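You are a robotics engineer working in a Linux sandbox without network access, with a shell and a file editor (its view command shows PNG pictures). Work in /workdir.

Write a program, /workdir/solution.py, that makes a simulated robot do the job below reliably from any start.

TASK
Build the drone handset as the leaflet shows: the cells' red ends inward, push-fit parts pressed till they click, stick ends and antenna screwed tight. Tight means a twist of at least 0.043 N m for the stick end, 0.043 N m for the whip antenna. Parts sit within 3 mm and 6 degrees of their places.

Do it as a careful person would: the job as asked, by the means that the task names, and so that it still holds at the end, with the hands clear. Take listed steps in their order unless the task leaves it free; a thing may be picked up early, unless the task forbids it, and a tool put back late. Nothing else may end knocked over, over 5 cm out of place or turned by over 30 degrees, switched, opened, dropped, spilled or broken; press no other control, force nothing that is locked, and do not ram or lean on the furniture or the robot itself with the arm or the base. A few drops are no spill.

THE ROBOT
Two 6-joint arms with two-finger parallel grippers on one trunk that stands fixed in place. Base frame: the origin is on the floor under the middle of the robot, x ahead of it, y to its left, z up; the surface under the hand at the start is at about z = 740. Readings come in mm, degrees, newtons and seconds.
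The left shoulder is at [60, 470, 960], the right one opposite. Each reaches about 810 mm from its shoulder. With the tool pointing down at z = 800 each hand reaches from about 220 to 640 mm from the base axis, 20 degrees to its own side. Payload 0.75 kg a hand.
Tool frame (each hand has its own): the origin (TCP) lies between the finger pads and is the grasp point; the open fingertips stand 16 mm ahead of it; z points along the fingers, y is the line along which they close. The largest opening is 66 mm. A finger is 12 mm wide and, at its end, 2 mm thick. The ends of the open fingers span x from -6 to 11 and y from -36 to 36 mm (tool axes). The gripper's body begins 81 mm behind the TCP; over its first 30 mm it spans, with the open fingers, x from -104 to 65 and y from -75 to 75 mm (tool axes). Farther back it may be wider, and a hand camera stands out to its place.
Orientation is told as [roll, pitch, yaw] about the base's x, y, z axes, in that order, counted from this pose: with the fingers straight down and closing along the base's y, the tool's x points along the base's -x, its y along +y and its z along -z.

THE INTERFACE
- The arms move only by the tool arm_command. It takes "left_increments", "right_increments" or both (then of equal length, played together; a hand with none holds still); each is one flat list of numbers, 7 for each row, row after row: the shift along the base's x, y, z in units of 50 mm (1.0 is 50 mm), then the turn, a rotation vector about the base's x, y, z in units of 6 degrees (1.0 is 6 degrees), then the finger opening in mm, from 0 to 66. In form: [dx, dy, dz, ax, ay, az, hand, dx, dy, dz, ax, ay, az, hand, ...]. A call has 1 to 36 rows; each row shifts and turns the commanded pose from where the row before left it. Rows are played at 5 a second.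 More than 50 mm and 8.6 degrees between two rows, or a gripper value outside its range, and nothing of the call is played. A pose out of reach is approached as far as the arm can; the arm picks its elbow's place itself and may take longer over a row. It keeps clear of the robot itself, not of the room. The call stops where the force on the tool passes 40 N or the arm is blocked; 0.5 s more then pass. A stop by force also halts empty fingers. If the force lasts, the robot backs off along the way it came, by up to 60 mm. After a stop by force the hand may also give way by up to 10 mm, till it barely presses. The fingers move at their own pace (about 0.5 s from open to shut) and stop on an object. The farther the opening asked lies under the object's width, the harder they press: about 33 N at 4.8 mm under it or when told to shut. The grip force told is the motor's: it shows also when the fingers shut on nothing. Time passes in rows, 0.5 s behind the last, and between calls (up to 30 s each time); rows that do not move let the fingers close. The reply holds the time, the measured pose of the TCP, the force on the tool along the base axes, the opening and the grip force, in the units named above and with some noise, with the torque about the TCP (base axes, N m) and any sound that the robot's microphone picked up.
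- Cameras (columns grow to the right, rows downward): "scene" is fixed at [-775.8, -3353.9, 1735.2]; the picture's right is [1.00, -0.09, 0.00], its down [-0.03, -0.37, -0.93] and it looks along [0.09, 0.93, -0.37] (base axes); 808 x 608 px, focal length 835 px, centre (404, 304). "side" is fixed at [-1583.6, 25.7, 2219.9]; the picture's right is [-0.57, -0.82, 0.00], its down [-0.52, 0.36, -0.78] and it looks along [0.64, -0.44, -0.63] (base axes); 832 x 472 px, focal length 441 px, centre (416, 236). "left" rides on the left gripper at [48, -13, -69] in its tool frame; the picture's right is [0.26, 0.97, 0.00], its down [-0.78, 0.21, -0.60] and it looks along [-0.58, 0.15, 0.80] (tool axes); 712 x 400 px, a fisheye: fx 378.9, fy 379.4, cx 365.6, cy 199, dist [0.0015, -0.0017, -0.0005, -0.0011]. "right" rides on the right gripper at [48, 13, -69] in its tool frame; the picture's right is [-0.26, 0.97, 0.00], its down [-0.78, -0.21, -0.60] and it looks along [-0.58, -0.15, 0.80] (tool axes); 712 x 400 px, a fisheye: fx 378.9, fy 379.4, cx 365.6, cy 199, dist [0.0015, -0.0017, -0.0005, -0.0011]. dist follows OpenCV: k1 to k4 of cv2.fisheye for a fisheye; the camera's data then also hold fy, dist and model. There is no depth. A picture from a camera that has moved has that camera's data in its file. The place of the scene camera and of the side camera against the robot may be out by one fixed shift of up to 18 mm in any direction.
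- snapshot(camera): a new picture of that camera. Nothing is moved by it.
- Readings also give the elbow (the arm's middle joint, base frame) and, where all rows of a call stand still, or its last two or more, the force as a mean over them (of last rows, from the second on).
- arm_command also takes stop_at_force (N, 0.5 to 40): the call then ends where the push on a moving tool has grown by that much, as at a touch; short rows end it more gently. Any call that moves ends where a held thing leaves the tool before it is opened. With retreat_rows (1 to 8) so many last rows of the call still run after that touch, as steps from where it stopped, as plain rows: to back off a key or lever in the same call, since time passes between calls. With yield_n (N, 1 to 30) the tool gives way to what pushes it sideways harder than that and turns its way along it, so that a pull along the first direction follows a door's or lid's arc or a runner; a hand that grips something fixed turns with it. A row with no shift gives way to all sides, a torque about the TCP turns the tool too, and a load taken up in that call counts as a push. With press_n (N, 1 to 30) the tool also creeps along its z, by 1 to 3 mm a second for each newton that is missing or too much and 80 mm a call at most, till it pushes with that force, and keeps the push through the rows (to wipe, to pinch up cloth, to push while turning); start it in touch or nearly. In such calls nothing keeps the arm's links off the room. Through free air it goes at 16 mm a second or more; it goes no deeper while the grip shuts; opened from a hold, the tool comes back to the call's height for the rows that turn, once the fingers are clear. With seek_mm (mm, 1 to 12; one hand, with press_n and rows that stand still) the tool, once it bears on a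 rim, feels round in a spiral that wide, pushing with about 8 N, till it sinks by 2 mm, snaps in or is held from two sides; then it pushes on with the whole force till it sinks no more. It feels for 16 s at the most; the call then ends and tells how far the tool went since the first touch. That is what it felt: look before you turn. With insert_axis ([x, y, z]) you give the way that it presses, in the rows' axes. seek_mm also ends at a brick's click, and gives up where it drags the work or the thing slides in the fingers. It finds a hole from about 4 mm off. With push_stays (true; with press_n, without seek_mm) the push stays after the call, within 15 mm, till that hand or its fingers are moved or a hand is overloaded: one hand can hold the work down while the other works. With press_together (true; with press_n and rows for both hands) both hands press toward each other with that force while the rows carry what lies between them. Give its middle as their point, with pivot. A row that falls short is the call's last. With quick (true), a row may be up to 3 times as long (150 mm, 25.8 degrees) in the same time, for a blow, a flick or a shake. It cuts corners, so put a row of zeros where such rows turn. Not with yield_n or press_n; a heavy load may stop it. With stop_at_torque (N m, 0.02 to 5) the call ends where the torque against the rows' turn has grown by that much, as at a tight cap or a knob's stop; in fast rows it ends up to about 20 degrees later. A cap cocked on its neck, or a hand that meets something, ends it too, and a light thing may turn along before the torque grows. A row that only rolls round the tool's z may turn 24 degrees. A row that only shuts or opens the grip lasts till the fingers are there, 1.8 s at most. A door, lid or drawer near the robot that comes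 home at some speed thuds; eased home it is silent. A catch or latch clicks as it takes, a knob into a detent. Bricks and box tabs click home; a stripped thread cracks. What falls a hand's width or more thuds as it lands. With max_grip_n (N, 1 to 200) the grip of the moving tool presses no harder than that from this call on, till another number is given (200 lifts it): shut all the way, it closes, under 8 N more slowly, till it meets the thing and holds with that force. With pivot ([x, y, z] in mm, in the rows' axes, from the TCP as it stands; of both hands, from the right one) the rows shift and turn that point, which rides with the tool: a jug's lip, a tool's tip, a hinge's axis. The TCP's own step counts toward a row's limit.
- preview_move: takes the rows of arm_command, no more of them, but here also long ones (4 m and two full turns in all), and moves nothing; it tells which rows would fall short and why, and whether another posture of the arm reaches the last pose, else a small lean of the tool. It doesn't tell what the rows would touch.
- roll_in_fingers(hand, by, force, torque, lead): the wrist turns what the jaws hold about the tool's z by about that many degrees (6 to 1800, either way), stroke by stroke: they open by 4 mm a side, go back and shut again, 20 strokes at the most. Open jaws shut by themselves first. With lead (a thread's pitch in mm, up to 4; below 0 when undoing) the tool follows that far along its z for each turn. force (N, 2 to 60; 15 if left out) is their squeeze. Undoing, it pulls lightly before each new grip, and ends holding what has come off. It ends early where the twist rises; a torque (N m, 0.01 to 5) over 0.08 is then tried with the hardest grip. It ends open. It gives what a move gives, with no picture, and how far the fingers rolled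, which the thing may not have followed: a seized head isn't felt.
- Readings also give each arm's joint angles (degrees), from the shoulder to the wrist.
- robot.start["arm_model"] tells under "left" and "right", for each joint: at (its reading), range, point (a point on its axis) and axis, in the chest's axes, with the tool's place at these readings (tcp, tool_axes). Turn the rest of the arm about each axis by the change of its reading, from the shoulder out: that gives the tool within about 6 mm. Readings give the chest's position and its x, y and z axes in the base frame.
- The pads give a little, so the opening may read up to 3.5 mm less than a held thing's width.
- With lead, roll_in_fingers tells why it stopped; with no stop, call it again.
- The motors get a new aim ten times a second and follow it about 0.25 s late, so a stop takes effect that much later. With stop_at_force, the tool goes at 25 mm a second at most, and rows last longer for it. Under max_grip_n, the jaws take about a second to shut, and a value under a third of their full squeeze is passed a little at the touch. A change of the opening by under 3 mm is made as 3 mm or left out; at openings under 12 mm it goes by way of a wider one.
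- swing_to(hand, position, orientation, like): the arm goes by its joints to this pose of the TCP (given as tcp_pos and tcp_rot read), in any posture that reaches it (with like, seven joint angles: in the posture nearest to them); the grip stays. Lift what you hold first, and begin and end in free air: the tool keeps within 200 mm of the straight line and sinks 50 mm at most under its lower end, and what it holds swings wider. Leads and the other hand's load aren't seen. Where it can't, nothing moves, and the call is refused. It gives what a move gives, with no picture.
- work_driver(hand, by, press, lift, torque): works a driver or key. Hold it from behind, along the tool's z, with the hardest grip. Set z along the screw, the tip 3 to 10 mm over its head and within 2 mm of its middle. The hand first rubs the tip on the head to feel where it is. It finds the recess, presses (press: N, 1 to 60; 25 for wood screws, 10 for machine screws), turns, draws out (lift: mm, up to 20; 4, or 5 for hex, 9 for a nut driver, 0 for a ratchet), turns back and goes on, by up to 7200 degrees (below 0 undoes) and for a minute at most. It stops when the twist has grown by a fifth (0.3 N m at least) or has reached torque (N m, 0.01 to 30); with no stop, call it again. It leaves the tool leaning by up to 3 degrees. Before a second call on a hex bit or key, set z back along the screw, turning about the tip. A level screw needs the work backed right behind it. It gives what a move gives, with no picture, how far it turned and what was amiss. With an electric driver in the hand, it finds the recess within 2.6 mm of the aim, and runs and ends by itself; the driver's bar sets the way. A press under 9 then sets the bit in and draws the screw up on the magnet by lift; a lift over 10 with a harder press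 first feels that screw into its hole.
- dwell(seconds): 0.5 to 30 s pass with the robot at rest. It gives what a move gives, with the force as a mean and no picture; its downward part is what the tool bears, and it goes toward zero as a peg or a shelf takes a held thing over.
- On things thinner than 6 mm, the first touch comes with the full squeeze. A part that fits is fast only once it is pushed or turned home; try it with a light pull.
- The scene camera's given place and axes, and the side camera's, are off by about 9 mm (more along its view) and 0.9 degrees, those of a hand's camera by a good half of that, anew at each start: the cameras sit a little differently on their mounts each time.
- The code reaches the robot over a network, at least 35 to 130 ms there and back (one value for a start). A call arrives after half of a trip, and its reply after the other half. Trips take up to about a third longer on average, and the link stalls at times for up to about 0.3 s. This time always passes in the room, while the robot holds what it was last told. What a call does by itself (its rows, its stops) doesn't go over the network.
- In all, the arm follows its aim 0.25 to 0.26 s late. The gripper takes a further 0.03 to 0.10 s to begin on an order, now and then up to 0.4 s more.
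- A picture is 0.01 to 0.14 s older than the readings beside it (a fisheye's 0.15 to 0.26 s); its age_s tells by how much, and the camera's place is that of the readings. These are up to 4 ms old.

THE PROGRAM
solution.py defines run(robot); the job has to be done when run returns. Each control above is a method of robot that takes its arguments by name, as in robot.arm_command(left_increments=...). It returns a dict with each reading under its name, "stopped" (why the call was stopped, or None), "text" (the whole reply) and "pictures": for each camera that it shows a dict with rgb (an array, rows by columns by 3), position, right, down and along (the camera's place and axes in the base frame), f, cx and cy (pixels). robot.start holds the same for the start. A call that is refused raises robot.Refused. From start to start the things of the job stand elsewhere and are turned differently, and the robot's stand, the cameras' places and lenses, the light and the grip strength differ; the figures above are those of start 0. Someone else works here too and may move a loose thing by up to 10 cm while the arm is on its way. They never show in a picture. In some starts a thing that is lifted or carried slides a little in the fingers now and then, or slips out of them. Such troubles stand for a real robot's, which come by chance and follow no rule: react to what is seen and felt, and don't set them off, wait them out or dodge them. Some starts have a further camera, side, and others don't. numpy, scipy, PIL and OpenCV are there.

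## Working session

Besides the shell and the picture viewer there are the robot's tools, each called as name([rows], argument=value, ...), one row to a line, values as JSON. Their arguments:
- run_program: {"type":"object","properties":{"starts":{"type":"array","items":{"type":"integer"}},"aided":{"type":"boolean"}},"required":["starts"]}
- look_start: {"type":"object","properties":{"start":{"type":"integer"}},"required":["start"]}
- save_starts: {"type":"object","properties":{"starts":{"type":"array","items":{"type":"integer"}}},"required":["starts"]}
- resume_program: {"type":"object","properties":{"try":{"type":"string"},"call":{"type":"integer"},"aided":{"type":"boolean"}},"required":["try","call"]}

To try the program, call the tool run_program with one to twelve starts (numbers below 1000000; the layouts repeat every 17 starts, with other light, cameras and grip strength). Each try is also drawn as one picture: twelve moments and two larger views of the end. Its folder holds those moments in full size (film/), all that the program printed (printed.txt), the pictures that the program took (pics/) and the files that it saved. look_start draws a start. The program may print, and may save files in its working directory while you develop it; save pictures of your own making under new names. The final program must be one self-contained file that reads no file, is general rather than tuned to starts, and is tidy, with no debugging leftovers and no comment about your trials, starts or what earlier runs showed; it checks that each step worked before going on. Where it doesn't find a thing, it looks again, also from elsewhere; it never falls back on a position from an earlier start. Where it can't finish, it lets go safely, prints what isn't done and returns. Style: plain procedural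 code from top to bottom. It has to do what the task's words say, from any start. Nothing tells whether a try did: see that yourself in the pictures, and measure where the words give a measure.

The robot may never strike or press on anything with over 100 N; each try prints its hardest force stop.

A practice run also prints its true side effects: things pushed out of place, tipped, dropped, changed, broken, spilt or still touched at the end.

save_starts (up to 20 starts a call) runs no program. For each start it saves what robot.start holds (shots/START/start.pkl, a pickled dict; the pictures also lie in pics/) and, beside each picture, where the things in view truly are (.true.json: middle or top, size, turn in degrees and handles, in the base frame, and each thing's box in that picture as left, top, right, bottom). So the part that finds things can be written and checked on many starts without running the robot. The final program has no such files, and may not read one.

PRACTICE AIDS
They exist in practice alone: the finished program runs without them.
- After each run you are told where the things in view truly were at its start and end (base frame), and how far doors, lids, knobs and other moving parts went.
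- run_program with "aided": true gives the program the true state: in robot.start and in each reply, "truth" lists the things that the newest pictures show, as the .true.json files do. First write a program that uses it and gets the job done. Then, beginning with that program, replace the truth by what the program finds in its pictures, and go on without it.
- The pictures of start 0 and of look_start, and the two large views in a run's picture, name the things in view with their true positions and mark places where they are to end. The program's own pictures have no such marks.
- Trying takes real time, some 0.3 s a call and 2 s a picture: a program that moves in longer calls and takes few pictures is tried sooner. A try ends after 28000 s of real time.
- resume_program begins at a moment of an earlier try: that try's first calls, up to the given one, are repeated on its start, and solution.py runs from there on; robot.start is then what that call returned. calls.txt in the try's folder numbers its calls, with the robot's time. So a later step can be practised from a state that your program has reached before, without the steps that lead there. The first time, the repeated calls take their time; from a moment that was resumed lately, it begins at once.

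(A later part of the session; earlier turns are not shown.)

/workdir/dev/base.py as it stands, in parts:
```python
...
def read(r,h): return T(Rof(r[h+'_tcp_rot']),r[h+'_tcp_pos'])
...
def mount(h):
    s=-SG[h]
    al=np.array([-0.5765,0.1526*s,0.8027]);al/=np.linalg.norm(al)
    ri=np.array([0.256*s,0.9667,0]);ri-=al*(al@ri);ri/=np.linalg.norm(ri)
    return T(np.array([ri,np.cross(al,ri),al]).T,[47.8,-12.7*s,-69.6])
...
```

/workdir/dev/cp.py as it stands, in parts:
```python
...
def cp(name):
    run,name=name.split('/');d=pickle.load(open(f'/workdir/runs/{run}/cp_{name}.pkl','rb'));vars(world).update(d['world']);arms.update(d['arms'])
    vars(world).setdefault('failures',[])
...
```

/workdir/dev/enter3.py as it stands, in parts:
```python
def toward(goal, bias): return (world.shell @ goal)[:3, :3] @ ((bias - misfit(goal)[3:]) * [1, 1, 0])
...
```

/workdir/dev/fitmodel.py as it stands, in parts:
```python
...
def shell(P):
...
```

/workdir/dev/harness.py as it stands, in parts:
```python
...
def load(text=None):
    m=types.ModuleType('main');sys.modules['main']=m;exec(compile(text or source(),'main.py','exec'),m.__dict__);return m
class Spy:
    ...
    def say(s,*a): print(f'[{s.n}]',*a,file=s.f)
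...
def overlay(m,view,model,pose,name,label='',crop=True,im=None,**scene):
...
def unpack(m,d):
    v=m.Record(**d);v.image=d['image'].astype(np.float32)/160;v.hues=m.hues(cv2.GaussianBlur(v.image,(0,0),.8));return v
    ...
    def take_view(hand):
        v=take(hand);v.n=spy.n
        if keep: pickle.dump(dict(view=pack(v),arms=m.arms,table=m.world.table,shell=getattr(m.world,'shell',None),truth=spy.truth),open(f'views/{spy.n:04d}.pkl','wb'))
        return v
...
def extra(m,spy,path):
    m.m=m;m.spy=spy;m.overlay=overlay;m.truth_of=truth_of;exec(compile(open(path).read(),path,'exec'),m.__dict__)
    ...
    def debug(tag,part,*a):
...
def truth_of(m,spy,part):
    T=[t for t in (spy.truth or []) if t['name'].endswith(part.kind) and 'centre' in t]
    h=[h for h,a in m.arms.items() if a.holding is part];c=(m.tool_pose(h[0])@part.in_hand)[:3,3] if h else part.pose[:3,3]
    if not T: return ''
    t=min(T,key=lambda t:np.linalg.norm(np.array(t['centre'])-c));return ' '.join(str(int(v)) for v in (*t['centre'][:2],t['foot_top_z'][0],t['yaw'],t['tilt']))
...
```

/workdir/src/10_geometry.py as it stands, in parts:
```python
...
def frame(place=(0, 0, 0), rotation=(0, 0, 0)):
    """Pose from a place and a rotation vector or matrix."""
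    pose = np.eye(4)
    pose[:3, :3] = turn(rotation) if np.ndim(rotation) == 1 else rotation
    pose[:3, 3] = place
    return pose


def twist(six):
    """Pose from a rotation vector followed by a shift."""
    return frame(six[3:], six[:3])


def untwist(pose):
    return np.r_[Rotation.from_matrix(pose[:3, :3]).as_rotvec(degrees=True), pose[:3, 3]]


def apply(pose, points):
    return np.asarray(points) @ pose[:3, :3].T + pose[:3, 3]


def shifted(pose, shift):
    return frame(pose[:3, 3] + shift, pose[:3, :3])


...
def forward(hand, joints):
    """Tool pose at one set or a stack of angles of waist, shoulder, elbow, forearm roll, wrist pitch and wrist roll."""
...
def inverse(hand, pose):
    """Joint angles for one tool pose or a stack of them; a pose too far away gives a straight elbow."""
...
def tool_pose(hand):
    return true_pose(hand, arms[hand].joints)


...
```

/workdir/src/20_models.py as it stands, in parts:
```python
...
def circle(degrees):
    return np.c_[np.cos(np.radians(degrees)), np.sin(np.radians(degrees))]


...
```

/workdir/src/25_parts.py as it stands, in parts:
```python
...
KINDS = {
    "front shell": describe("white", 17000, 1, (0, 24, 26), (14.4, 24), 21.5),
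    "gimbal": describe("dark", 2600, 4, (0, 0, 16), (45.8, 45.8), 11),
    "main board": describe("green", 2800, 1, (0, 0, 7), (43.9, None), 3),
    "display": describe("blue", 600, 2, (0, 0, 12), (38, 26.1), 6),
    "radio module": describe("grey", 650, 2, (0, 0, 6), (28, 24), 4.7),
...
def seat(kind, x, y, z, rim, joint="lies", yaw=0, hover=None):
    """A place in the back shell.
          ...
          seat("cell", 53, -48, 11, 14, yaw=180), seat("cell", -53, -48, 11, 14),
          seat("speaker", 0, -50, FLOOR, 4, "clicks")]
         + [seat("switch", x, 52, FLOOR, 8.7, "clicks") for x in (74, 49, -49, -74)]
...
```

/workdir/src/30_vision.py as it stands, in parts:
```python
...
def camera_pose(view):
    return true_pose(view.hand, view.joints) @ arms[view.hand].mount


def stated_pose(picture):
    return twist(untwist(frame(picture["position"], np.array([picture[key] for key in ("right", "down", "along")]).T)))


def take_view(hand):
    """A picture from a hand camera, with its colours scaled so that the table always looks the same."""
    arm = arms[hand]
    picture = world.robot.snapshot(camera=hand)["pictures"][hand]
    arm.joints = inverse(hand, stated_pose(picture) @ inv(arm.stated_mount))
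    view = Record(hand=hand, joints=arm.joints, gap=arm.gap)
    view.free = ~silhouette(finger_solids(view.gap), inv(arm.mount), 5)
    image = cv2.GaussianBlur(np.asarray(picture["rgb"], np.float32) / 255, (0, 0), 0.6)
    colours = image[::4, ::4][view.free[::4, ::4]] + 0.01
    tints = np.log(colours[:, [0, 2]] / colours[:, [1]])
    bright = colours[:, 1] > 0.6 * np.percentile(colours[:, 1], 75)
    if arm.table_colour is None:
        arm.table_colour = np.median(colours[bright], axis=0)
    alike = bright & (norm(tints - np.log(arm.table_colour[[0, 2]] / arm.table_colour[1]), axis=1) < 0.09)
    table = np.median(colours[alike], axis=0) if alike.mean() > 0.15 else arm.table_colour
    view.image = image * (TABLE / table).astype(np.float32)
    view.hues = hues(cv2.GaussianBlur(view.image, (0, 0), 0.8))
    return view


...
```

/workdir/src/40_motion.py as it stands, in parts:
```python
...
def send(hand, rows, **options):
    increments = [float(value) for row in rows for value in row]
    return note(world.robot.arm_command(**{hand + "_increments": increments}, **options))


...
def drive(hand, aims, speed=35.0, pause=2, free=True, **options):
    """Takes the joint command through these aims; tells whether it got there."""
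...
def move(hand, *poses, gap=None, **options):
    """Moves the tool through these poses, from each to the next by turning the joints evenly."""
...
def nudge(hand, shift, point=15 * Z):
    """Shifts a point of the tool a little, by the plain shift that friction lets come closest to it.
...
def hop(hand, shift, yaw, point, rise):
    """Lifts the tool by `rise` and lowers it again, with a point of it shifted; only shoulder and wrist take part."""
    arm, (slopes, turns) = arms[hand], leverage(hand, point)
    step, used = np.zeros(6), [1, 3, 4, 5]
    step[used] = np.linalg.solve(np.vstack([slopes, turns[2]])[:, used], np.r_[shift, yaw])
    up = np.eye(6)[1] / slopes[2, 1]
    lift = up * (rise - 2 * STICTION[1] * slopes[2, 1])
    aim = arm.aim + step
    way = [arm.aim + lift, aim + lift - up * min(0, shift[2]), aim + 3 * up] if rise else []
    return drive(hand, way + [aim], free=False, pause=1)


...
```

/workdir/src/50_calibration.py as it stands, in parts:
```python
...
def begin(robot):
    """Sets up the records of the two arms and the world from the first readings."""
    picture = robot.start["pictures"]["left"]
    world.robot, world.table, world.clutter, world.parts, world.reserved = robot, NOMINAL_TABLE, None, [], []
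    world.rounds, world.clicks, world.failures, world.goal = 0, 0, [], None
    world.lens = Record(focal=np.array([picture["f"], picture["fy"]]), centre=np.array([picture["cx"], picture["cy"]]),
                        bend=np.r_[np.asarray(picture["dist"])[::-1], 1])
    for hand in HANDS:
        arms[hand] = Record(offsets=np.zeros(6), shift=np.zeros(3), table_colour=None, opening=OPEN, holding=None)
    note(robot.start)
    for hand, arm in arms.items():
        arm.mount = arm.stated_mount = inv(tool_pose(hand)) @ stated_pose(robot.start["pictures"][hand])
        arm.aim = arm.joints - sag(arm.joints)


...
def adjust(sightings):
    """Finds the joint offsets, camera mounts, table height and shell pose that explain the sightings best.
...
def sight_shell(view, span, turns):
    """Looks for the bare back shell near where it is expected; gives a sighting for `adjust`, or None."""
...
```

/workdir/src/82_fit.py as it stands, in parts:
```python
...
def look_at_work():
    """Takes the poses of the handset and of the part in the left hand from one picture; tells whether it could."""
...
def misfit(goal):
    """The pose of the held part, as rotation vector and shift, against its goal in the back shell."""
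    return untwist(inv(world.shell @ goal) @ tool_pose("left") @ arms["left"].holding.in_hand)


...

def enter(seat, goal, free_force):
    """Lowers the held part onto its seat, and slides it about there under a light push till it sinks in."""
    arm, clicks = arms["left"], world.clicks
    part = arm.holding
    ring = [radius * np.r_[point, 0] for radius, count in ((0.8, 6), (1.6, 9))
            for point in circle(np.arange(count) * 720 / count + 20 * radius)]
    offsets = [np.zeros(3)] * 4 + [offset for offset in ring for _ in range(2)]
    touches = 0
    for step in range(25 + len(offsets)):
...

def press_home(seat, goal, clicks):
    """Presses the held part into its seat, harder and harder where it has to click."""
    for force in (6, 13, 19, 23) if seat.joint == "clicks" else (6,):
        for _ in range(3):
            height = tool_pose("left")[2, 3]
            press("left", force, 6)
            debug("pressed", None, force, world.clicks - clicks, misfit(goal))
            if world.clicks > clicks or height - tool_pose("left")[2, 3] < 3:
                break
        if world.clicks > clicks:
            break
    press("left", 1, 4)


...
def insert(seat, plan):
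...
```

```bash
cd /workdir && cat src/20_models.py src/65_detect.py; ls runs | tail -20
```

```text
# ---------------------------------------------------------------- solid models

TABLE = (0.62, 0.57, 0.46)
BLACK, CHARCOAL, GREY, WHITE = (0.12, 0.11, 0.1), (0.3, 0.32, 0.35), (0.38, 0.39, 0.42), (0.85, 0.84, 0.8)
STEEL, GOLD, YELLOW, RED = (0.55, 0.54, 0.51), (0.72, 0.58, 0.22), (0.8, 0.58, 0.05), (0.65, 0.08, 0.06)
GREEN, BLUE, SKY, HOLE = (0.08, 0.45, 0.22), (0.08, 0.28, 0.58), (0.2, 0.5, 0.65), (0.25, 0.22, 0.15)
FLOOR = 6.5


def loft(low, top, colour, round_=False, edges=True):
    """Convex solid between two polygons, as its face planes and its edges with the faces that meet there."""
    low, top = np.array(low, float), np.array(top, float)
    count = len(low)
    k, following = np.arange(count), np.roll(np.arange(count), -1)
    middle = (low.mean(0) + top.mean(0)) / 2
    caps = [np.cross(ring - middle, ring[following] - middle).sum(0) for ring in (low, top)]
    normals = unit(np.vstack([np.cross(low[following] - top, top[following] - low)] + caps))
    anchors = np.vstack([low, low[0], top[0]])
    normals *= np.sign(((anchors - middle) * normals).sum(1))[:, None]
    return Record(normals=normals, levels=(normals * anchors).sum(1), middle=middle, colour=colour, edges=edges,
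                  radius=norm(np.vstack([low, top]) - middle, axis=1).max(),
                  starts=np.vstack([low, top, low]), ends=np.vstack([low[following], top[following], top]),
                  faces=np.c_[np.r_[k, k, k], np.r_[0 * k + count, 0 * k + count + 1, (k - 1) % count]],
                  smooth=np.r_[np.zeros(2 * count, bool), np.full(count, round_)])


def prism(polygon, z0, z1, colour, **kind):
    return loft([(*p, z0) for p in polygon], [(*p, z1) for p in polygon], colour, **kind)


def box(x, y, width, depth, z0, z1, colour, **kind):
    corners = np.array([[-1, -1], [1, -1], [1, 1], [-1, 1]]) * [width / 2, depth / 2] + [x, y]
    return prism(corners, z0, z1, colour, **kind)


def circle(degrees):
    return np.c_[np.cos(np.radians(degrees)), np.sin(np.radians(degrees))]


def rod(x, y, radius, z0, z1, colour, top_radius=None, edges=True):
    count = 12 if radius < 4 else 24 if radius < 10 else 40
    ring = circle(np.arange(count) * 360 / count) * (1.5 - np.cos(np.pi / count) / 2)
    return loft([(*p, z0) for p in ring * radius + [x, y]], [(*p, z1) for p in ring * (top_radius or radius) + [x, y]],
                colour, True, edges)


def curved_wall(x, y, inner, outer, z0, z1, colour, degrees):
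    ring = circle(degrees)
    return [prism(np.array([a * inner, a * outer, b * outer, b * inner]) + [x, y], z0, z1, colour, round_=True)
            for a, b in zip(ring, ring[1:])]


def quadrants(x, y):
    return [(x, y), (-x, y), (-x, -y), (x, -y)]


def plate(width, depth, radius, z0, z1, colour):
    corners = [corner + radius * circle(90 * k + np.arange(0, 91, 30))
               for k, corner in enumerate(quadrants(width / 2 - radius, depth / 2 - radius))]
    return prism(np.vstack(corners), z0, z1, colour, round_=True)


def brackets(x, y, half_width, half_depth, wall, leg, z0, z1, colour):
    solids = []
    for a, b in quadrants(1, 1):
        solids += [box(x + a * (half_width + wall / 2), y + b * (half_depth + wall - leg / 2), wall, leg, z0, z1, colour),
                   box(x + a * (half_width + wall - leg / 2), y + b * (half_depth + wall / 2), leg, wall, z0, z1, colour)]
    return solids


def moved(solids, pose):
    result = []
    for solid in solids:
        copy = Record(**vars(solid))
        copy.starts, copy.ends, copy.middle = (apply(pose, p) for p in (solid.starts, solid.ends, solid.middle))
        copy.normals = solid.normals @ pose[:3, :3].T
        copy.levels = solid.levels + copy.normals @ pose[:3, 3]
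        result.append(copy)
    return result


def make_model(solids, step, slack=0.4):
    """Solids together with evenly spaced points on their edges, which may be out by `slack`."""
    drawn = [solid for solid in solids if solid.edges]
    starts, ends, smooth = (np.concatenate([getattr(s, key) for s in drawn]) for key in ("starts", "ends", "smooth"))
    normals = np.concatenate([solid.normals[solid.faces] for solid in drawn])
    lengths = norm(ends - starts, axis=1)
    counts = np.maximum(1, np.round(lengths / step)).astype(int)
    edge = np.repeat(np.arange(len(counts)), counts)
    share = (np.arange(len(edge)) - np.repeat(np.cumsum(counts) - counts, counts) + 0.5) / counts[edge]
    return Record(solids=solids, points=starts[edge] + (ends - starts)[edge] * share[:, None], smooth=smooth[edge],
                  tangents=unit(ends - starts)[edge], normals=normals[edge], lengths=(lengths / counts)[edge], slack=slack)


def finger_solids(gap):
    """The two wedge-shaped fingers, in the tool frame."""
    solids = []
    for side in (-1, 1):
        for z0, z1, edges in ((15, -38, True), (-38, -72, False)):
            back = np.array([15 - z0, 15 - z1, 15 - z1, 15 - z0])
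            x = np.array([-1.1, -1.1, 9.1, 9.1]) + back * [-0.355, -0.355, 0.195, 0.195]
            inner = gap / 2 + 0.1 * back
            solids.append(loft(np.c_[x, side * inner, 15 - back],
                               np.c_[x, side * (inner + 1.25 + 0.36 * back), 15 - back], BLACK, edges=edges))
        hub = rod(22, 54, 9.5, side * (gap / 2 + 6), side * (gap / 2 + 24), BLACK, edges=False)
        solids += moved([hub, box(12, 70, 34, 24, side * (gap / 2 + 6), side * (gap / 2 + 30), BLACK, edges=False)],
                        frame(rotation=-90 * X))
    return solids


def back_shell_solids():
    """The back shell: origin on the table under its middle, x along its long side, y toward the antenna."""
    solids = [box(0, 0, 180, 136, 0, FLOOR, (0.33, 0.34, 0.37), edges=False)]
    for k, corner in enumerate(quadrants(84.5, 62.7)):
        solids += curved_wall(*corner, 4.9, 7, 4.5, 18.1, GREY, 90 * k + np.arange(0, 91, 30))
    for s in (-1, 1):
        solids += [box(0, s * 68.65, 169, 2.1, 4.5, 18.1, GREY), box(s * 90.45, 0, 2.1, 125.4, 4.5, 18.1, GREY),
                   rod(s * 24, 54, 5.4, FLOOR, 30.5, GREEN), rod(s * 24, 54, 2.85, 30.5, 45.1, STEEL),
                   box(s * 18.6, -48, 2.2, 13.7, FLOOR, 25.4, RED), box(s * 87.4, -48, 2, 13.7, FLOOR, 25.4, BLACK),
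                   rod(s * 17, 39, 1.25, FLOOR, 14.1, STEEL)]
        solids += brackets(s * 55, 3, 23.6, 23.6, 2.2, 11, FLOOR, 13.4, GREY)
        solids += [box(s * x, -48, 5.7, 19.1, FLOOR, 11.6, BLACK) for x in (34, 72)]
        for t in (-1, 1):
            solids += [box(s * 36, t * 65.3, 11.8, 2.3, FLOOR, 23.3, GREY),
                       box(s * 87.3, t * 30, 2.3, 5.8, FLOOR, 23.3, GREY)]
            solids += [box(s * x, -48 + t * 10.85, 5.7, 2.6, FLOOR, 20.7, BLACK) for x in (34, 72)]
            for x in (49, 74):
                solids += [box(s * x + t * 8.5, 52, 1.8, 18.8, FLOOR, 15.2, BLACK),
                           box(s * x, 52 + t * 8.5, 18.8, 1.8, FLOOR, 15.2, BLACK)]
    solids += [rod(0, 57, 4.2, FLOOR, 38.8, GOLD), rod(0, 57, 3, 38.8, 45.6, GOLD), rod(0, -28, 1.25, FLOOR, 14.1, STEEL)]
    return solids + curved_wall(0, -50, 13.8, 16.2, FLOOR, 10.5, GREY, np.arange(0, 361, 22.5))


def front_shell_solids():
    holes = [(0, 57, 4.85)] + [(s * x, y, radius) for s in (-1, 1)
                               for x, y, radius in ((55, 3, 21), (74, 52, 4.25), (49, 52, 4.25), (24, 54, 3.65))]
    return ([plate(184, 140, 8.3, 0, 20, WHITE), box(0, 24, 14.4, 24, 20, 31.6, BLACK),
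             box(0, -10, 40.1, 28.2, 20, 20.05, HOLE)] + [rod(*hole, 20, 20.05, HOLE) for hole in holes])


def board_solids():
    return ([plate(43.9, 75.9, 2.2, 6.9, 8.1, GREEN), box(0, 1, 41, 56, 0, 6.9, BLACK),
             rod(0, -34, 1.75, 8.1, 8.15, BLACK)] + [box(0, y, 20.2, 4.4, 8.1, 8.3, GOLD) for y in (-16, 18.8)]
            + brackets(0, 18.8, 14.6, 12.6, 1.5, 6.4, 8.1, 11.4, BLACK)
            + brackets(0, -16, 19.55, 13.55, 1.5, 6.4, 8.1, 11.4, BLACK))


SOLIDS = {
    "back shell": back_shell_solids(),
    "front shell": front_shell_solids(),
    "main board": board_solids(),
    "display": [box(0, 0, 38, 26.1, 0, 21.2, WHITE), box(0, 0, 35.5, 23.6, 21.2, 21.3, BLACK),
                box(0, 0, 32.2, 19.3, 21.2, 21.4, SKY)],
    "radio module": [box(0, 0, 28, 24, 0, 10, STEEL)] + [rod(*p, 1, 10, 13.6, GOLD) for p in quadrants(8.1, 8.1)],
    "fan": [box(0, 0, 22.6, 22.6, 0, 8, (0.16, 0.16, 0.16)), rod(0, 0, 4.1, 8, 8.1, CHARCOAL)],
    "cell": moved([rod(0, 0, 8.6, -32.2, 20.4, (0.15, 0.6, 0.28)), rod(0, 0, 8.6, 20.4, 32.1, RED)],
                  frame((0, 0, 9), 90 * Y)),
    "speaker": [rod(0, 0, 13, 0, 10.9, STEEL), rod(0, 0, 11.4, 10.9, 11, BLACK)],
    "switch": [box(0, 0, 13.7, 13.7, 0, 22.6, YELLOW), box(0, 0, 14, 14, 22.6, 25.3, STEEL),
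               rod(0, 0, 3.1, 25.3, 32.3, STEEL), rod(0, 0, 1.2, 32.3, 47.5, STEEL, 1.8)],
    "gimbal": [box(0, 0, 45.8, 45.8, 0, 24, BLACK), rod(0, 0, 20.5, 24, 29.7, BLACK, edges=False),
               rod(0, 0, 20.6, 29.5, 29.8, STEEL), rod(0, 0, 18.6, 29.8, 29.9, BLACK),
               rod(0, 0, 16, 29.9, 35, BLACK, 6, edges=False), rod(0, 0, 3.6, 35, 37, STEEL),
               rod(0, 0, 2.2, 37, 46.5, STEEL)],
    "knob": [rod(0, 0, 8.45, 0, 14.3, BLUE)],
    "stick end": [rod(0, 0, 6.25, 0, 19.9, RED)],
    "antenna": [rod(0, 0, 6.4, 0, 11, GOLD), rod(0, 0, 5.5, 11, 68, BLACK, 5.2), rod(0, 0, 5.2, 68, 72, BLACK, 2.5)],
}
MODELS = {kind: make_model(solids, 2.5 if "shell" in kind else 1.2) for kind, solids in SOLIDS.items()}




# ---------------------------------------------------------------- finding the parts

HUES = ("red", "green", "blue", "yellow", "dark", "wood", "table", "white", "grey", "other")


def hues(image):
    """The index in HUES of each pixel."""
    red, green, blue = np.moveaxis(np.maximum(image, 0) + 0.03, -1, 0)
    warm, cool, light = np.log(red / green), np.log(blue / green), np.maximum(np.maximum(red, green), blue)
    rules = [(warm > 0.65) & (cool > -0.8) & (cool < 0.4) & (light > 0.2),
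             (warm < -0.35) & (cool < -0.1) & (light > 0.17),
             (warm < -0.3) & (light > 0.23),
             (cool < -1.15) & (light > 0.28),
             light < 0.25,
             (cool < -0.32) & (warm > 0.17),
             (cool < -0.125) & (np.abs(warm - 0.09) < 0.1),
             (light > 0.66) & (np.abs(cool) < 0.2),
             (np.abs(warm) < 0.2) & (np.abs(cool) < 0.25)]
    return np.select(rules, range(len(rules)), len(rules)).astype(np.uint8)


def patches(view, kind, covered):
    """Places on the table where a view shows a patch like this kind's, each with how unlike it is."""
    spec, camera = KINDS[kind], camera_pose(view)
    mask = ((view.hues == HUES.index(spec.hue)) & view.free & ~covered).astype(np.uint8)
    mask = cv2.morphologyEx(cv2.morphologyEx(mask, cv2.MORPH_OPEN, np.ones((3, 3))), cv2.MORPH_CLOSE, np.ones((7, 7)))
    count, labels, stats, centres = cv2.connectedComponentsWithStats(mask)
    cut = set(labels[cv2.erode(np.pad(view.free[1:-1, 1:-1], 1).astype(np.uint8), np.ones((5, 5))) == 0])
    found = []
    for k in range(1, count):
        place = on_plane(view, centres[k], {"antenna": 50, "display": 21}.get(kind, spec.middle[2] * 0.8))
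        distance = norm(place - camera[:3, 3])
        unlike = abs(np.log(stats[k, cv2.CC_STAT_AREA] * (distance / world.lens.focal[0]) ** 2 / spec.area))
        if unlike < 1.2 and distance < 480 and 215 < place[0] < 830 and -500 < place[1] < 700:
            found.append((unlike + distance / 400 + (k in cut), place, view))
    return found


def hue_match(view, kind, in_camera):
    """How well the part's own colour fills its outline in a view, and ends there."""
    solids, hue = SOLIDS[kind], HUES.index(KINDS[kind].hue)
    inside, near, wide = (silhouette(solids, in_camera, grow) for grow in (0, 3, 7))
    rows, columns = np.nonzero(inside & view.free)
    if len(rows) < 30:
        return 0
    rows, columns = rows[::len(rows) // 400 + 1], columns[::len(rows) // 400 + 1]
    _, which, _ = cast(solids, inv(in_camera)[:3, 3], rays(np.c_[columns, rows]) @ in_camera[:3, :3])
    own = np.r_[hues(np.array([GREY if s.colour == STEEL else s.colour for s in solids])) == hue, False][which]
    filled = (view.hues[rows, columns] == hue)[own].sum() / (own.sum() + 1)
    ring = (view.hues == hue)[wide & ~near & view.free]
    return min(1, filled / 0.7) * (1 - ring.sum() / (len(ring) + 1))


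def share_in_view(view, kind, pose):
    """The share of a part that lies in the free part of a view."""
    pixels = project(apply(inv(camera_pose(view)) @ pose, MODELS[kind].points[::5])).round().astype(int)
    inside = ((pixels >= 0) & (pixels < [WIDTH, HEIGHT])).all(1)
    return view.free[tuple(pixels[inside].T[::-1])].sum() / len(pixels)


def yaws(kind, up):
    """The turns on the table that make a part look different."""
    symmetry = KINDS[kind].symmetry if abs(up[2]) > 0.9 else 2 if kind == "stick end" else 1
    return np.arange(0, 360 / symmetry, 8 if kind == "front shell" else 12) if symmetry else [0]


def settle_pose(part):
    """Takes a part to lie flat on the table unless it is clearly seen not to."""
    if part.kind == "cell" or (KINDS[part.kind].symmetry == 0 and abs(part.pose[2, 2]) < 0.7):
        axis, top, middle = (X, Z, 9 * Z) if part.kind == "cell" else (Z, X, 0 * Z)
        up = part.pose[2, :3]
        roll = np.degrees(np.arctan2(np.cross(top, up) @ axis, top @ up))
        part.pose = part.pose @ frame(middle, roll * axis) @ frame(-middle)
    up = upper_side(part.pose)
    flat = laid_down(part.kind, part.pose, up)
    rise = apply(part.pose, KINDS[part.kind].middle)[2] - apply(flat, KINDS[part.kind].middle)[2]
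    part.flat = angle(part.pose[:3, :3] @ up, Z) < 6 and rise < 5
    if part.flat:
        part.pose = flat


def confirm(kind, start, views):
    """Fits a part to several views together; gives it with a merit between 0 and 1."""
    pose, prior = start, spread(5, (4, 4, 3), start)
    for span in (7, 1):
        fits = [search(view, MODELS[kind], [inv(camera_pose(view)) @ pose], span, prior, 1.5, 2, (4, 2.5)) for view in views]
        sightings = [(camera_pose(view) @ found.in_camera, found.information) for view, found in zip(views, fits)]
        pose = fuse(start, spread(10, 8), sightings, spread(0.7, 1.2))
    merits = [found.score * hue_match(view, kind, found.in_camera) for view, found in zip(views, fits)]
    return Record(kind=kind, pose=pose, seat=None, places=[], merit=np.mean(sorted(merits)[-3:]) * (1 if len(views) > 1 else 0.9))


def examine(kind, place, view, views, up):
    """Fits a kind of part at a place in one view, and checks it in others; gives the part with its merit."""
    model, camera = MODELS[kind], camera_pose(view)
    part = Record(kind=kind, pose=laid_down(kind, frame(place - KINDS[kind].middle), up))
    if kind == "antenna" and up[2] > 0.9:
        part.pose = shifted(part.pose, 10 * Z)
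    span = 40 if kind == "front shell" else 14
    found = search(view, model, [inv(camera) @ turned(part, yaw) for yaw in yaws(kind, up)], span,
                   spread((3, 3, 10), (8, 8, 1.5), part.pose), 3 if span > 20 else 2, 4)
    part.pose, part.merit = camera @ found.in_camera, 0
    if found.score * hue_match(view, kind, found.in_camera) < 0.22:
        return part
    shares = [share_in_view(other, kind, part.pose) for other in views]
    distances = [norm(camera_pose(other)[:3, 3] - middle_of(part)) for other in views]
    best = sorted(range(len(views)), key=lambda k: distances[k] / (shares[k] ** 2 + 0.01))[:4]
    chosen = [views[k] for k in best if shares[k] > 0.5 and distances[k] < 520] or [view]
    part = confirm(kind, part.pose, chosen)
    if up is X and part.merit < 0.62:
        leaning = [shifted(part.pose @ frame(KINDS[kind].middle, lean * Y) @ frame(-KINDS[kind].middle), 2 * Z)
                   for lean in (-20, 20)]
        part = max([part] + [confirm(kind, pose, chosen) for pose in leaning], key=lambda part: part.merit)
    return part


def on_table():
    """The parts that no hand holds; those that are fitted lie where the back shell takes them."""
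    for part in world.parts:
        if part.seat is not None:
            part.pose = world.shell @ part.seat
    return [part for part in world.parts if all(part is not arm.holding for arm in arms.values())]


def known_solids():
    """The solids of everything that is known to be on the table, each with its pose."""
    return [(SOLIDS["back shell"], world.shell)] + [(SOLIDS[part.kind], part.pose) for part in on_table()]


def missing(kind):
    return sum(seat.kind == kind for seat in SEATS) - sum(part.kind == kind for part in world.parts)


def overlaps(part):
    """Whether the middle of a part lies in something that is already known."""
    for solids, pose in known_solids():
        point = apply(inv(pose), middle_of(part))
        if any((solid.normals @ point < solid.levels + 2).all() for solid in solids):
            return True
    return False


def find_parts(views):
    """Adds the parts that these views show and that are not known yet to world.parts, the surest first."""
    covered = [np.any([silhouette(solids, inv(camera_pose(view)) @ pose, 3) for solids, pose in known_solids()], axis=0)
               for view in views]
    tried, candidates = [], []

    def accept(least):
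        for part in sorted(candidates, key=lambda part: -part.merit):
            if part.merit > least and missing(part.kind) and not overlaps(part):
                settle_pose(part)
                world.parts.append(part)
                for view, mask in zip(views, covered):
                    mask |= silhouette(SOLIDS[part.kind], inv(camera_pose(view)) @ part.pose, 3)

    for sweep, least in enumerate((0.5, 0.42, 0.34)):
        for kind in filter(missing, KINDS):
            seeds = sorted((seed for view, mask in zip(views, covered) for seed in patches(view, kind, mask)),
                           key=lambda seed: seed[0])
            for up in KINDS[kind].ups[:sweep + 1]:
                budget, near = 3 + 2 * missing(kind), 50 if kind == "front shell" else 10
                for _, place, view in seeds:
                    if budget and missing(kind) and not any(k == kind and u is up and norm(p - place) < near
                                                            for k, u, p in tried):
                        budget -= 1
                        tried.append((kind, up, place))
                        candidates.append(examine(kind, place, view, views, up))
                        accept(0.64)
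        accept(least)
021_start7
022_start7
023_start1
023_start16
023_start2
023_start5
023_start7
023_start8
024_start7
025_start7
026_start7
027_start2
027_start7
028_start7
029_start7
030_start7
031_start7
032_start7
033_start7
034_start7
```

View /workdir/start0/pics/000_left.png

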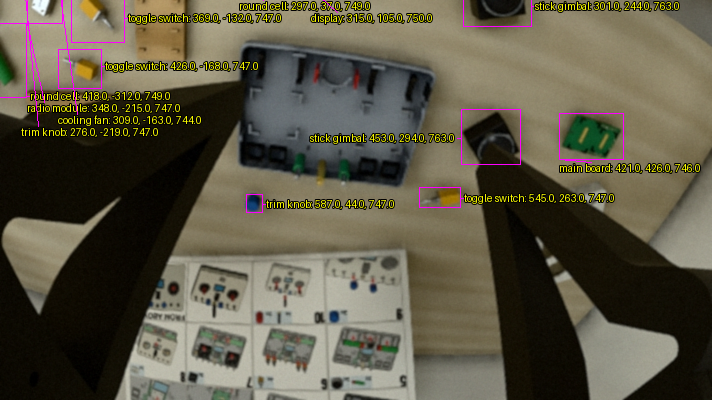

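```bash
cd /workdir && for r in runs/02[3-9]* runs/03*; do echo $r $(ls $r/log.pkl 2>/dev/null | wc -l) $(ls $r/views | head -1) $(ls $r/views | wc -l) $(ls $r | grep cp_ | tr '\n' ' '| cut -c1-80); done; cat dev/cp.py; du -sh runs; df -h . | tail -1; head -c 1500 runs/034_start7/calls.txt
```

```text
runs/023_start1 0 0 cp_cal.pkl
runs/023_start16 0 0 cp_cal.pkl
runs/023_start2 0 0 cp_cal.pkl
runs/023_start5 0 0 cp_cal.pkl
runs/023_start7 0 0 cp_cal.pkl
runs/023_start8 0 0 cp_cal.pkl
runs/024_start7 0 0
runs/025_start7 0 0105.pkl 11 cp_done0.pkl cp_held0.pkl cp_shell.pkl
runs/026_start7 0 0153.pkl 72 cp_held1.pkl
runs/027_start2 1 0002.pkl 503 cp_cal.pkl cp_done0.pkl cp_done1.pkl cp_done10.pkl cp_done11.pkl cp_done12.pkl c
runs/027_start7 1 0002.pkl 372 cp_cal.pkl cp_done0.pkl cp_done1.pkl cp_done10.pkl cp_done11.pkl cp_done12.pkl c
runs/028_start7 0 0
runs/029_start7 1 0128.pkl 46 cp_done0.pkl cp_done11.pkl cp_done12.pkl cp_done6.pkl cp_held0.pkl cp_held1.pkl
runs/030_start7 1 0128.pkl 120 cp_done0.pkl cp_done11.pkl cp_done12.pkl cp_done16.pkl cp_done18.pkl cp_done6.pk
runs/031_start7 1 0
runs/032_start7 1 0128.pkl 49 cp_done0.pkl cp_done11.pkl cp_done6.pkl cp_held0.pkl cp_held1.pkl cp_held2.pkl
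runs/033_start7 1 0128.pkl 42 cp_done11.pkl cp_done6.pkl cp_held0.pkl cp_held1.pkl
runs/034_start7 1 0128.pkl 138 cp_done0.pkl cp_done11.pkl cp_done6.pkl cp_held0.pkl cp_held1.pkl
import sys;sys.path.insert(0,'/workdir/dev')
from harness import *
m=load();globals().update({k:v for k,v in vars(m).items() if not k.startswith('__')})
def cp(name):
    run,name=name.split('/');d=pickle.load(open(f'/workdir/runs/{run}/cp_{name}.pkl','rb'));vars(world).update(d['world']);arms.update(d['arms'])
    vars(world).setdefault('failures',[])
def get(run,n):
    d=pickle.load(open(f'runs/{run}/views/{n:04d}.pkl','rb'));arms.update(d['arms']);world.table=d['table'];world.shell=d['shell'];return unpack(m,d['view']),d
4.5G	runs
/dev/vda        252G  6.4G   75G   8% /
1 2.0 s arm_command
2 2.0 s snapshot
3 4.4 s arm_command
4 4.4 s snapshot
5 5.9 s arm_command
6 6.0 s snapshot
7 8.3 s arm_command
8 8.4 s snapshot
9 11.4 s arm_command
10 14.8 s arm_command
11 14.8 s snapshot
12 16.6 s arm_command
13 16.7 s snapshot
14 18.6 s arm_command
15 18.7 s snapshot
16 20.9 s arm_command
17 20.9 s snapshot
18 22.7 s arm_command
19 22.8 s snapshot
20 24.3 s arm_command
21 24.4 s snapshot
22 26.4 s arm_command
23 26.4 s snapshot
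24 28.2 s arm_command
25 28.2 s snapshot
26 29.8 s arm_command
27 29.8 s snapshot
28 31.6 s arm_command
29 31.7 s snapshot
30 33.6 s arm_command
31 33.7 s snapshot
32 35.3 s arm_command
33 35.3 s snapshot
34 39.1 s arm_command
35 41.5 s arm_command
36 41.5 s snapshot
37 43.5 s arm_command
38 43.6 s snapshot
39 45.5 s arm_command
40 45.6 s snapshot
41 47.4 s arm_command
42 47.4 s snapshot
43 49.6 s arm_command
44 49.7 s snapshot
45 51.5 s arm_command
46 51.5 s snapshot
47 53.5 s arm_command
48 53.6 s snapshot
49 55.4 s arm_command
50 55.4 s snapshot
51 57.2 s arm_command
52 57.2 s snapshot
53 59.0 s arm_command
54 59.1 s snapshot
55 60.6 s arm_command
56 60.7 s snapshot
57 62.5 s arm_command
58 62.5 s snapshot
59 64.3 s arm_command
60 64.3 s snapshot
61 66.1 s arm_command
62 66.2 s snapshot
63 68.2 s arm_command
64 68.2 s snapshot
65 74.2 s arm_command
66 74.2 s snapshot
67 78.6 s arm_command
68 78.7 s snapshot
69 85.1 s arm_command
70 85.1 s snapshot
71 89.7 s arm_command
72 89.8 s snapshot
73 94.5 s arm_command
74 94.5 s snapshls: cannot access 'runs/028_start7/views': No such file or directory
ls: cannot access 'runs/028_start7/views': No such file or directory
```

```bash
cd /workdir && cat > dev/bias.py <<'E'
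from cp import *
import copy
for run in ('027_start2','027_start7'):
    log=pickle.load(open(f'runs/{run}/log.pkl','rb'));cp(run+'/cal');n1=pickle.load(open(f'runs/{run}/cp_cal.pkl','rb'))['n'];shell=world.shell.copy();table=world.table;A=copy.deepcopy(arms)
    S=[];R=[]
    for f in sorted(glob.glob(f'runs/{run}/views/*.pkl')):
        n=int(f[-8:-4])
        if n>n1 or n<9: continue
        v=unpack(m,pickle.load(open(f,'rb'))['view']);r=[l for l in log if l[0]<n][-1][3];h=v.hand
        rot=Rotation.from_euler('xyz',r[h+'_tcp_rot'],degrees=True).as_matrix()@TOOL_DOWN;v.pic=v.joints;v.rep=inverse(h,frame(r[h+'_tcp_pos'],rot))
        d=(forward(h,v.pic)-forward(h,v.rep))[:3,3];R.append((h,r[h+'_tcp_pos'],rot,d))
        if n<60: continue
        s=sight_shell(v,10,(0,))
        if s: S.append(s)
    for h in HANDS:
        RR=[x for x in R if x[0]==h];D=np.array([x[3] for x in RR]).ravel()
        for name,feat in (('const+tool',lambda x:np.c_[np.eye(3),x[2]]),('linear pos',lambda x:np.kron(np.eye(3),np.r_[1,x[1]])),):
            M=np.vstack([feat(x) for x in RR]);c=np.linalg.lstsq(M,D,rcond=None)[0];print(run,h,name,'rms',D.std().round(2),(D-M@c).std().round(2),c[:6])
    for key in ('pic','rep'):
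        arms.update(copy.deepcopy(A));world.shell=shell.copy();world.table=table
        for s in S: s[0].joints=getattr(s[0],key)
        adjust(S)
        e=np.array([untwist(inv(camera_pose(v)@f.in_camera)@world.shell) for v,f,w in S]);print(key,len(S),np.sqrt((e**2).mean(0)),world.table.round(2),world.shell[:2,3],arms['left'].offsets,arms['left'].shift)
E
cd /workdir && PYTHONPATH=dev python3 dev/bias.py
```

```text
Traceback (most recent call last):
  File "/workdir/dev/bias.py", line 1, in <module>
    from cp import *
  File "/workdir/dev/cp.py", line 2, in <module>
    from harness import *
  File "/workdir/dev/harness.py", line 3, in <module>
    import numpy as np,cv2
ModuleNotFoundError: No module named 'cv2'
```

```bash
cd /workdir && echo $PYTHONPATH; python3 dev/bias.py
```

```text
027_start2 left const+tool rms 0.43 0.16 [-0.33  1.11  0.16 -0.44 -1.06  0.08]
027_start2 left linear pos rms 0.43 0.26 [-2.7   0.    0.    0.    3.57 -0.  ]
027_start2 right const+tool rms 0.45 0.16 [-0.29 -0.77  0.59 -0.14  0.91  0.62]
027_start2 right linear pos rms 0.45 0.24 [-0.97  0.   -0.    0.   -2.74  0.  ]
pic 16 [0.13 0.15 0.09 0.57 0.36 0.51] 739.94 [507.38  69.36] [-0.45  0.12  0.09  0.89 -0.28  1.52] [-0.31 -0.32  0.83]
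rep 16 [0.15 0.15 0.07 0.43 0.35 0.35] 739.99 [509.61  69.25] [-0.2   0.11  0.13  0.86 -0.33  1.68] [-0.24 -1.72  1.01]
027_start7 left const+tool rms 0.61 0.17 [-0.41 -0.94 -0.05 -0.68  0.53  0.  ]
027_start7 left linear pos rms 0.61 0.34 [-2.03 -0.    0.    0.   -2.39 -0.  ]
027_start7 right const+tool rms 0.45 0.14 [ 0.72  0.35  0.58  0.93 -0.07  0.11]
027_start7 right linear pos rms 0.45 0.22 [ 6.27  0.    0.   -0.01 -1.89  0.  ]
pic 21 [0.15 0.15 0.1  0.49 0.54 0.39] 739.66 [460.07  68.25] [-0.97 -0.02  0.23  3.29  3.02 -3.01] [11.61 -2.97  0.85]
rep 21 [0.16 0.14 0.12 0.51 0.5  0.43] 739.66 [459.97  68.9 ] [-1.02  0.    0.27  3.3   3.03 -2.92] [11.89 -3.06  1.16]
```

```bash
cd /workdir && grep -h " roll " runs/0[23]*/trace.txt | cut -c1-420 | head -5; grep -h "# S " runs/030_start7/trace.txt | cut -c1-170 | head -24; grep -h "# E" runs/034_start7/trace.txt | cut -c1-260 | head -12; ls runs/034_start7 | head -30
```

```text
[1258]   roll l 0 {'by': 1440, 'force': 15, 'torque': 0.06, 'lead': 1} [419.7, 103.0, 792.8] [-0.2, -3.3, -113.1] F [0.4, -0.71, 1.25] g 0.0 5.6 t 1972.5 the grip shut on nothing stops so far: 1, the hardest at 40 N / fingers rolled: 36.0 / strokes: 1 / stopped: the grip shut on nothing
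[1259]   roll l 0 {'by': 1440, 'force': 15, 'torque': 0.06, 'lead': 1} [419.7, 103.1, 792.6] [-0.2, -3.3, -113.1] F [0.22, -0.89, 1.24] g 0.0 5.7 t 1974.6 the jaws are shut, and hold nothing stops so far: 1, the hardest at 40 N / fingers rolled: 0.0 / strokes: 0 / stopped: the jaws are shut, and hold nothing
[1320]   roll l 0 {'by': 1440, 'force': 15, 'torque': 0.06, 'lead': 1} [420.0, 216.9, 809.5] [-2.3, -1.7, -74.8] F [-2.34, 1.95, -0.54] g 21.0 0.0 t 2077.1 the twist at the wrist rose to the torque asked for stops so far: 1, the hardest at 40 N / fingers rolled: 19.0 / strokes: 2 / stopped: the twist at the wrist rose to the torque asked for
[1362]   roll l 0 {'by': 1440, 'force': 15, 'torque': 0.06, 'lead': 1} [471.8, 160.0, 821.5] [1.2, -6.8, -75.6] F [-1.76, 1.51, 0.39] g 18.9 0.2 t 2148.5 the twist at the wrist rose to the torque asked for stops so far: 1, the hardest at 40 N / fingers rolled: 19.0 / strokes: 2 / stopped: the twist at the wrist rose to the torque asked for
[318] # S true 433 99 788 -110 0 [-0.01  0.22 -0.34  0.47  0.94  3.88]
[320] # S back z 802.8 q6 139.0 M [0.1, 0.02, -0.11] F [6.2, -6.9, -1.5] g 19.5 0.1
[323] # S 0 0 z 801.9 q6 96.6 M [0.13, 0.24, 0.13] F [4.3, -5.2, 8.2] g 11.1 29.5  
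[324] # S 0 1 z 801.8 q6 53.5 M [0.15, 0.12, 0.09] F [3.7, -5.4, 7.0] g 11.1 29.8  
[325] # S 0 2 z 801.4 q6 9.8 M [0.12, 0.29, 0.12] F [3.7, -4.7, 8.7] g 11.1 30.0  
[326] # S 0 3 z 801.4 q6 -34.0 M [0.17, 0.3, 0.06] F [4.0, -6.2, 7.5] g 11.1 30.3  
[327] # S 0 4 z 801.1 q6 -78.1 M [0.01, 0.27, 0.16] F [-0.6, -2.1, 8.2] g 11.1 30.4  
[328] # S 0 5 z 801.0 q6 -121.7 M [-0.02, 0.13, 0.13] F [0.4, -1.2, 9.0] g 11.1 29.8  
[329] # S true 434 98 788 -9 1 [   0.58    0.97 -120.68    1.36    1.39   -4.35]
[331] # S back z 793.5 q6 139.3 M [0.03, -0.05, -0.09] F [-2.1, 4.0, -0.8] g 19.2 0.0
[334] # S 1 0 z 793.7 q6 96.7 M [-0.1, 0.28, 0.11] F [1.2, -1.0, 6.3] g 9.6 29.8  
[335] # S 1 1 z 794.4 q6 53.6 M [0.02, 0.42, 0.18] F [4.6, -4.3, 6.8] g 9.6 30.0  
[336] # S 1 2 z 795.3 q6 10.7 M [0.21, 0.43, 0.22] F [5.8, -7.1, 8.3] g 9.6 30.3  
[337] # S 1 3 z 794.8 q6 -32.0 M [0.22, 0.6, 0.37] F [2.8, -6.8, 8.4] g 9.6 29.9  
[338] # S 1 4 z 794.2 q6 -75.1 M [-0.01, 0.65, 0.35] F [1.2, -6.9, 9.2] g 9.6 30.2  
[339] # S 1 5 z 794.8 q6 -118.6 M [-0.07, 0.69, 0.39] F [1.2, -5.9, 9.8] g 9.6 29.8  
[340] # S true 434 92 789 85 6 [   6.04    5.89 -121.92    8.97    0.26  -11.02]
[342] # S back z 792.4 q6 139.1 M [-0.04, -0.17, -0.17] F [-3.9, 3.4, 3.3] g 17.4 0.1
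[345] # S 2 0 z 787.7 q6 98.4 M [0.03, 0.19, 0.19] F [-1.0, -0.3, 7.0] g 0.0 20.3  
[346] # S 2 1 z 787.2 q6 56.1 M [0.19, 0.23, 0.2] F [1.0, -3.5, 10.5] g 0.0 20.6  
[347] # S 2 2 z 787.1 q6 13.3 M [0.12, 0.23, 0.22] F [2.1, -6.1, 8.1] g 0.0 21.0  
[348] # S 2 3 z 786.4 q6 -29.5 M [0.26, 0.27, 0.24] F [1.4, -5.7, 8.6] g 0.0 21.2  
[349] # S 2 4 z 783.5 q6 -73.2 M [0.07, 0.14, 0.16] F [-0.5, -2.7, 3.1] g 0.0 21.0  
[350] # S 2 5 z 779.4 q6 -117.4 M [0.05, 0.04, 0.09] F [-1.2, -0.3, 2.8] g 0.0 20.4  
[183] # E speaker nudges 0 touches 20 drift [-0.   0.2  0.2] seen [-0.3 -0.5] (-1.2 -0.7 z4.1 F0) (-2.4 0.8 z0.8 F5) (-1.7 0.5 z1.4 F4) (-2.2 0.3 z1.1 F6) (-2.0 0.1 z1.2 F4) (-1.8 -0.5 z1.7 F4) (-1.5 -1.1 z2.1 F4) (0.6 0.8 z1.9 F10) d0.3,0.7 (-0.1 0.0 z2.2 F6)
[186] # E lift drift [-1.2 -1.6 -2.4] free 3.4
[235] # E speaker nudges 2 touches 22 drift [ 0.  -0.2 -0.3] seen [0.1 0.1] (-1.2 -0.2 z2.0 F0) (0.7 0.9 z1.7 F5) (0.3 0.5 z1.9 F2) (-0.7 0.6 z1.5 F2) (-1.7 -0.0 z1.3 F4) (-1.8 -0.4 z0.9 F3) (-1.9 -0.5 z0.9 F3) (-1.4 0.1 z1.2 F6) (-1.8 -0.5 z1.2 F3) (-1.8 -0.3
[238] # E lift drift [0.  0.4 0.4] free 3.4
[285] # E speaker nudges 2 touches 20 drift [0.1 0.1 0.1] seen [-0.4 -0. ] (0.7 -0.6 z2.9 F-5) (2.1 1.4 z4.7 F-1) (1.2 0.5 z1.6 F4) d1.8,0.0 (-1.9 -0.3 z1.4 F4) (-1.7 0.1 z1.4 F4) (-1.9 -0.3 z1.2 F4) (-1.2 0.2 z1.4 F4) d0.6,0.6 (-2.1 -0.3 z1.3 F2) (-1.4 0.1 z1
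[288] # E lift drift [0.4 0.6 0.1] free 3.4
[311] # E speaker nudges 1 touches 9 drift [-0. -0.  0.] seen [-0.2 -0.1] (-0.1 0.9 z4.2 F-0) (3.0 3.1 z1.9 F1) (1.7 1.3 z2.0 F3) d1.1,0.6 (-1.0 0.2 z1.6 F4) (-2.2 -0.6 z-1.0 F-1) (-2.1 -0.5 z-1.5 F3) (-1.5 0.2 z-1.7 F2) d0.6,0.7 (-2.4 -0.2 z-1.7 F5) (-1.4 -0.
[314] # E lift drift [-0.2 -0.4 -0.4] free 3.4
[340] # E speaker nudges 2 touches 9 drift [ 0.  -0.1 -0. ] seen [ 0. -0.] (-0.7 -0.8 z2.1 F-6) (1.1 2.9 z6.9 F-0) (1.3 0.5 z1.2 F1) (1.0 0.5 z1.1 F5) d0.6,0.2 (-1.5 0.6 z1.3 F5) (-1.1 1.1 z1.2 F6) (-1.1 -0.2 z0.9 F3) (-3.4 -1.1 z-1.2 F2) (-3.4 -1.1 z-1.3 F4) 
[343] # E lift drift [ 0.   0.1 -0.1] free 3.4
[353] # E speaker nudges 2 touches 2 drift [-0.  -0.2 -0.1] seen [0.1 0.2] (0.1 -0.3 z3.7 F-1) (0.2 -0.3 z1.3 F4) (-0.7 -0.0 z1.2 F4) (-1.6 -0.7 z-0.8 F0) (-1.5 -0.2 z-1.8 F0) (-1.7 -0.1 z-2.2 F3)
[356] # E lift drift [ 0.4  0.9 -0.3] free 3.4
calls.txt
cp_done0.pkl
cp_done11.pkl
cp_done6.pkl
cp_held0.pkl
cp_held1.pkl
dbg
film
film.png
log.pkl
pics
printed.txt
solution.py
trace.txt
views
```

```bash
cd /workdir && python3 - <<'E'
import re
def sub(f,a,b):
    s=open(f).read();assert a in s,(f,a);open(f,'w').write(s.replace(a,b))
sub('src/30_vision.py','''    arm.joints = inverse(hand, stated_pose(picture) @ inv(arm.stated_mount))
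''','')
sub('src/30_vision.py','''def stated_pose(picture):
    return twist(untwist(frame(picture["position"], np.array([picture[key] for key in ("right", "down", "along")]).T)))


''','')
sub('src/50_calibration.py','''        arm.mount = arm.stated_mount = inv(tool_pose(hand)) @ stated_pose(robot.start["pictures"][hand])
''','''        picture = robot.start["pictures"][hand]
        axes = np.array([picture[key] for key in ("right", "down", "along")]).T
        arm.mount = twist(untwist(inv(tool_pose(hand)) @ frame(picture["position"], axes)))
''')
sub('src/40_motion.py','''    aim = arm.aim + step
    way = [arm.aim + lift, aim + lift - up * min(0, shift[2]), aim + 3 * up] if rise else []
''','''    slack = FRICTION[1] - (arm.aim + sag(arm.joints) - arm.joints)[1]
    aim = arm.aim + step + np.eye(6)[1] * slack * (slack > 0.3)
    way = [aim - step + lift, aim + lift - up * min(0, shift[2]), aim + 3 * up] if rise else []
''')
sub('src/25_parts.py','seat("speaker", 0, -50, FLOOR, 4, "clicks")','seat("speaker", 0, -50, FLOOR, 4)')
s=open('src/82_fit.py').read()
a=s.index('def enter(');b=s.index('def press_home(')
s=s[:a]+'''def toward(goal, offset=(0, 0)):
    """The level shift that would bring the held part this far beside its goal."""
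    return (world.shell @ goal)[:3, :3] @ np.r_[offset - misfit(goal)[3:5], 0]


def enter(seat, goal, free_force):
    """Lowers the held part into its seat; each time it lands on the rim it is lifted, shifted and lowered again."""
    arm, clicks, landings = arms["left"], world.clicks, []
    part = arm.holding
    for _ in range(5):
        error = misfit(goal)
        if error[5] < seat.rim + 4.5 and norm(error[3:5]) < 1.5:
            break
        nudge("left", toward(goal) - np.clip(error[5] - seat.rim - 3, -2, 4) * Z, part.in_hand[:3, 3])
    for _ in range(40):
        error, point = misfit(goal), part.in_hand[:3, 3]
        gap, load = error[5] - seat.rim, arm.force[2] - free_force
        debug("enter", None, error, round(gap, 1), round(load, 1), len(landings))
        if gap < -min(2.2, 0.5 * seat.rim) or world.clicks > clicks or (landings and gap < min(min(landings), 1.5) - 2.2):
            return True
        if len(landings) > 14:
            break
        if load > (2 if gap < 2 else 4):
            landings.append(gap)
            if len(landings) == 3 and min(landings) > 2 and part.kind != "front shell":
                sight = apply(part.in_hand, KINDS[part.kind].middle) - arm.mount[:3, 3]
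                part.in_hand = shifted(part.in_hand, sight * min(landings) / sight[2])
                landings = [0.0] * 3
                debug("slid", None, gap)
            look_at_work()
            offset = circle(137.5 * len(landings))[0] * np.clip(0.2 * (len(landings) - 2), 0, 1.6)
            went = hop("left", 0.8 * toward(goal, offset) + np.clip((load - 4) / 3, -1, 2.5) * Z, 0, point, 2)
        elif gap > 1 and not landings:
            went = hop("left", 0.8 * toward(goal) - (gap + 1) * Z, 0, point, 0.5 * (gap > 2))
        else:
            went = hop("left", -1.6 * Z, 0, point, 0)
        if not went:
            break
    return False


'''+s[b:]
open('src/82_fit.py','w').write(s)
E
cat > dev/screw2.py <<'E'
def st(r): return f"z {r['left_tcp_pos'][2]} q6 {r['left_joint angles'][6]} lag {(arms['left'].aim-arms['left'].joints)[5]:.2f} M {r['left_moment']} F {r.get('left_mean force',r['left_ft_force'])} g {r['left_finger_gap']} {r['left_grip_force']}"
def roll(deg,**kw):
    arm=arms['left'];n=int(np.ceil(abs(deg)/22));ax=forward('left',arm.aim)[:3,2]
    r=send('left',[[0,0,0,*(ax*deg/n/6),arm.opening]]*n,**kw);arm.aim=arm.aim+[0,0,0,0,0,deg];return r
def screw_tight(seat,goal):
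    arm=arms['left'];part=arm.holding
    def look(tag=''):
        v=take_view('left');overlay(m,v,MODELS[part.kind],inv(arm.mount)@part.in_hand,f'dbg/{spy.n:04d}_screw.jpg',str(spy.n));spy.say('# S true',tag,truth_of(m,spy,part),misfit(goal))
    def relax():
        arm.aim=arm.joints-sag(arm.joints)+(arm.aim+sag(arm.joints)-arm.joints)
        drive('left',[arm.joints-sag(arm.joints)],pause=1)
    look('start');relax();look('relaxed');width=arm.gap
    for stroke,grip in enumerate((8,8,8,8,8,8,15,33)):
        move('left',gap=width+8,pause=2,max_grip_n=grip);r=roll(-140-arm.joints[5]);spy.say('# S back',st(r))
        move('left',gap=0,pause=7);out=[]
        for k in range(4):
            r=roll(66);spy.say('# S',grip,k,st(r),r['stopped'] or '', 'CRACK' if 'crack' in r['text'] else '')
            if k in (1,3): look()
        relax()
    move('left',gap=width+8,pause=2,max_grip_n=200)
E
cat > solution.py <<'E'
import sys;sys.path.insert(0,'/workdir/dev')
from harness import *
def hook(m,spy): spy.cap=1700;extra(m,spy,'/workdir/dev/screw2.py')
def run(robot): drive(robot,'025_start7/shell',[6,11,18,16],hook)
E
python3 -c "
import sys;sys.path.insert(0,'dev')
from harness import *
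load()"
```

```text
(no output)
```

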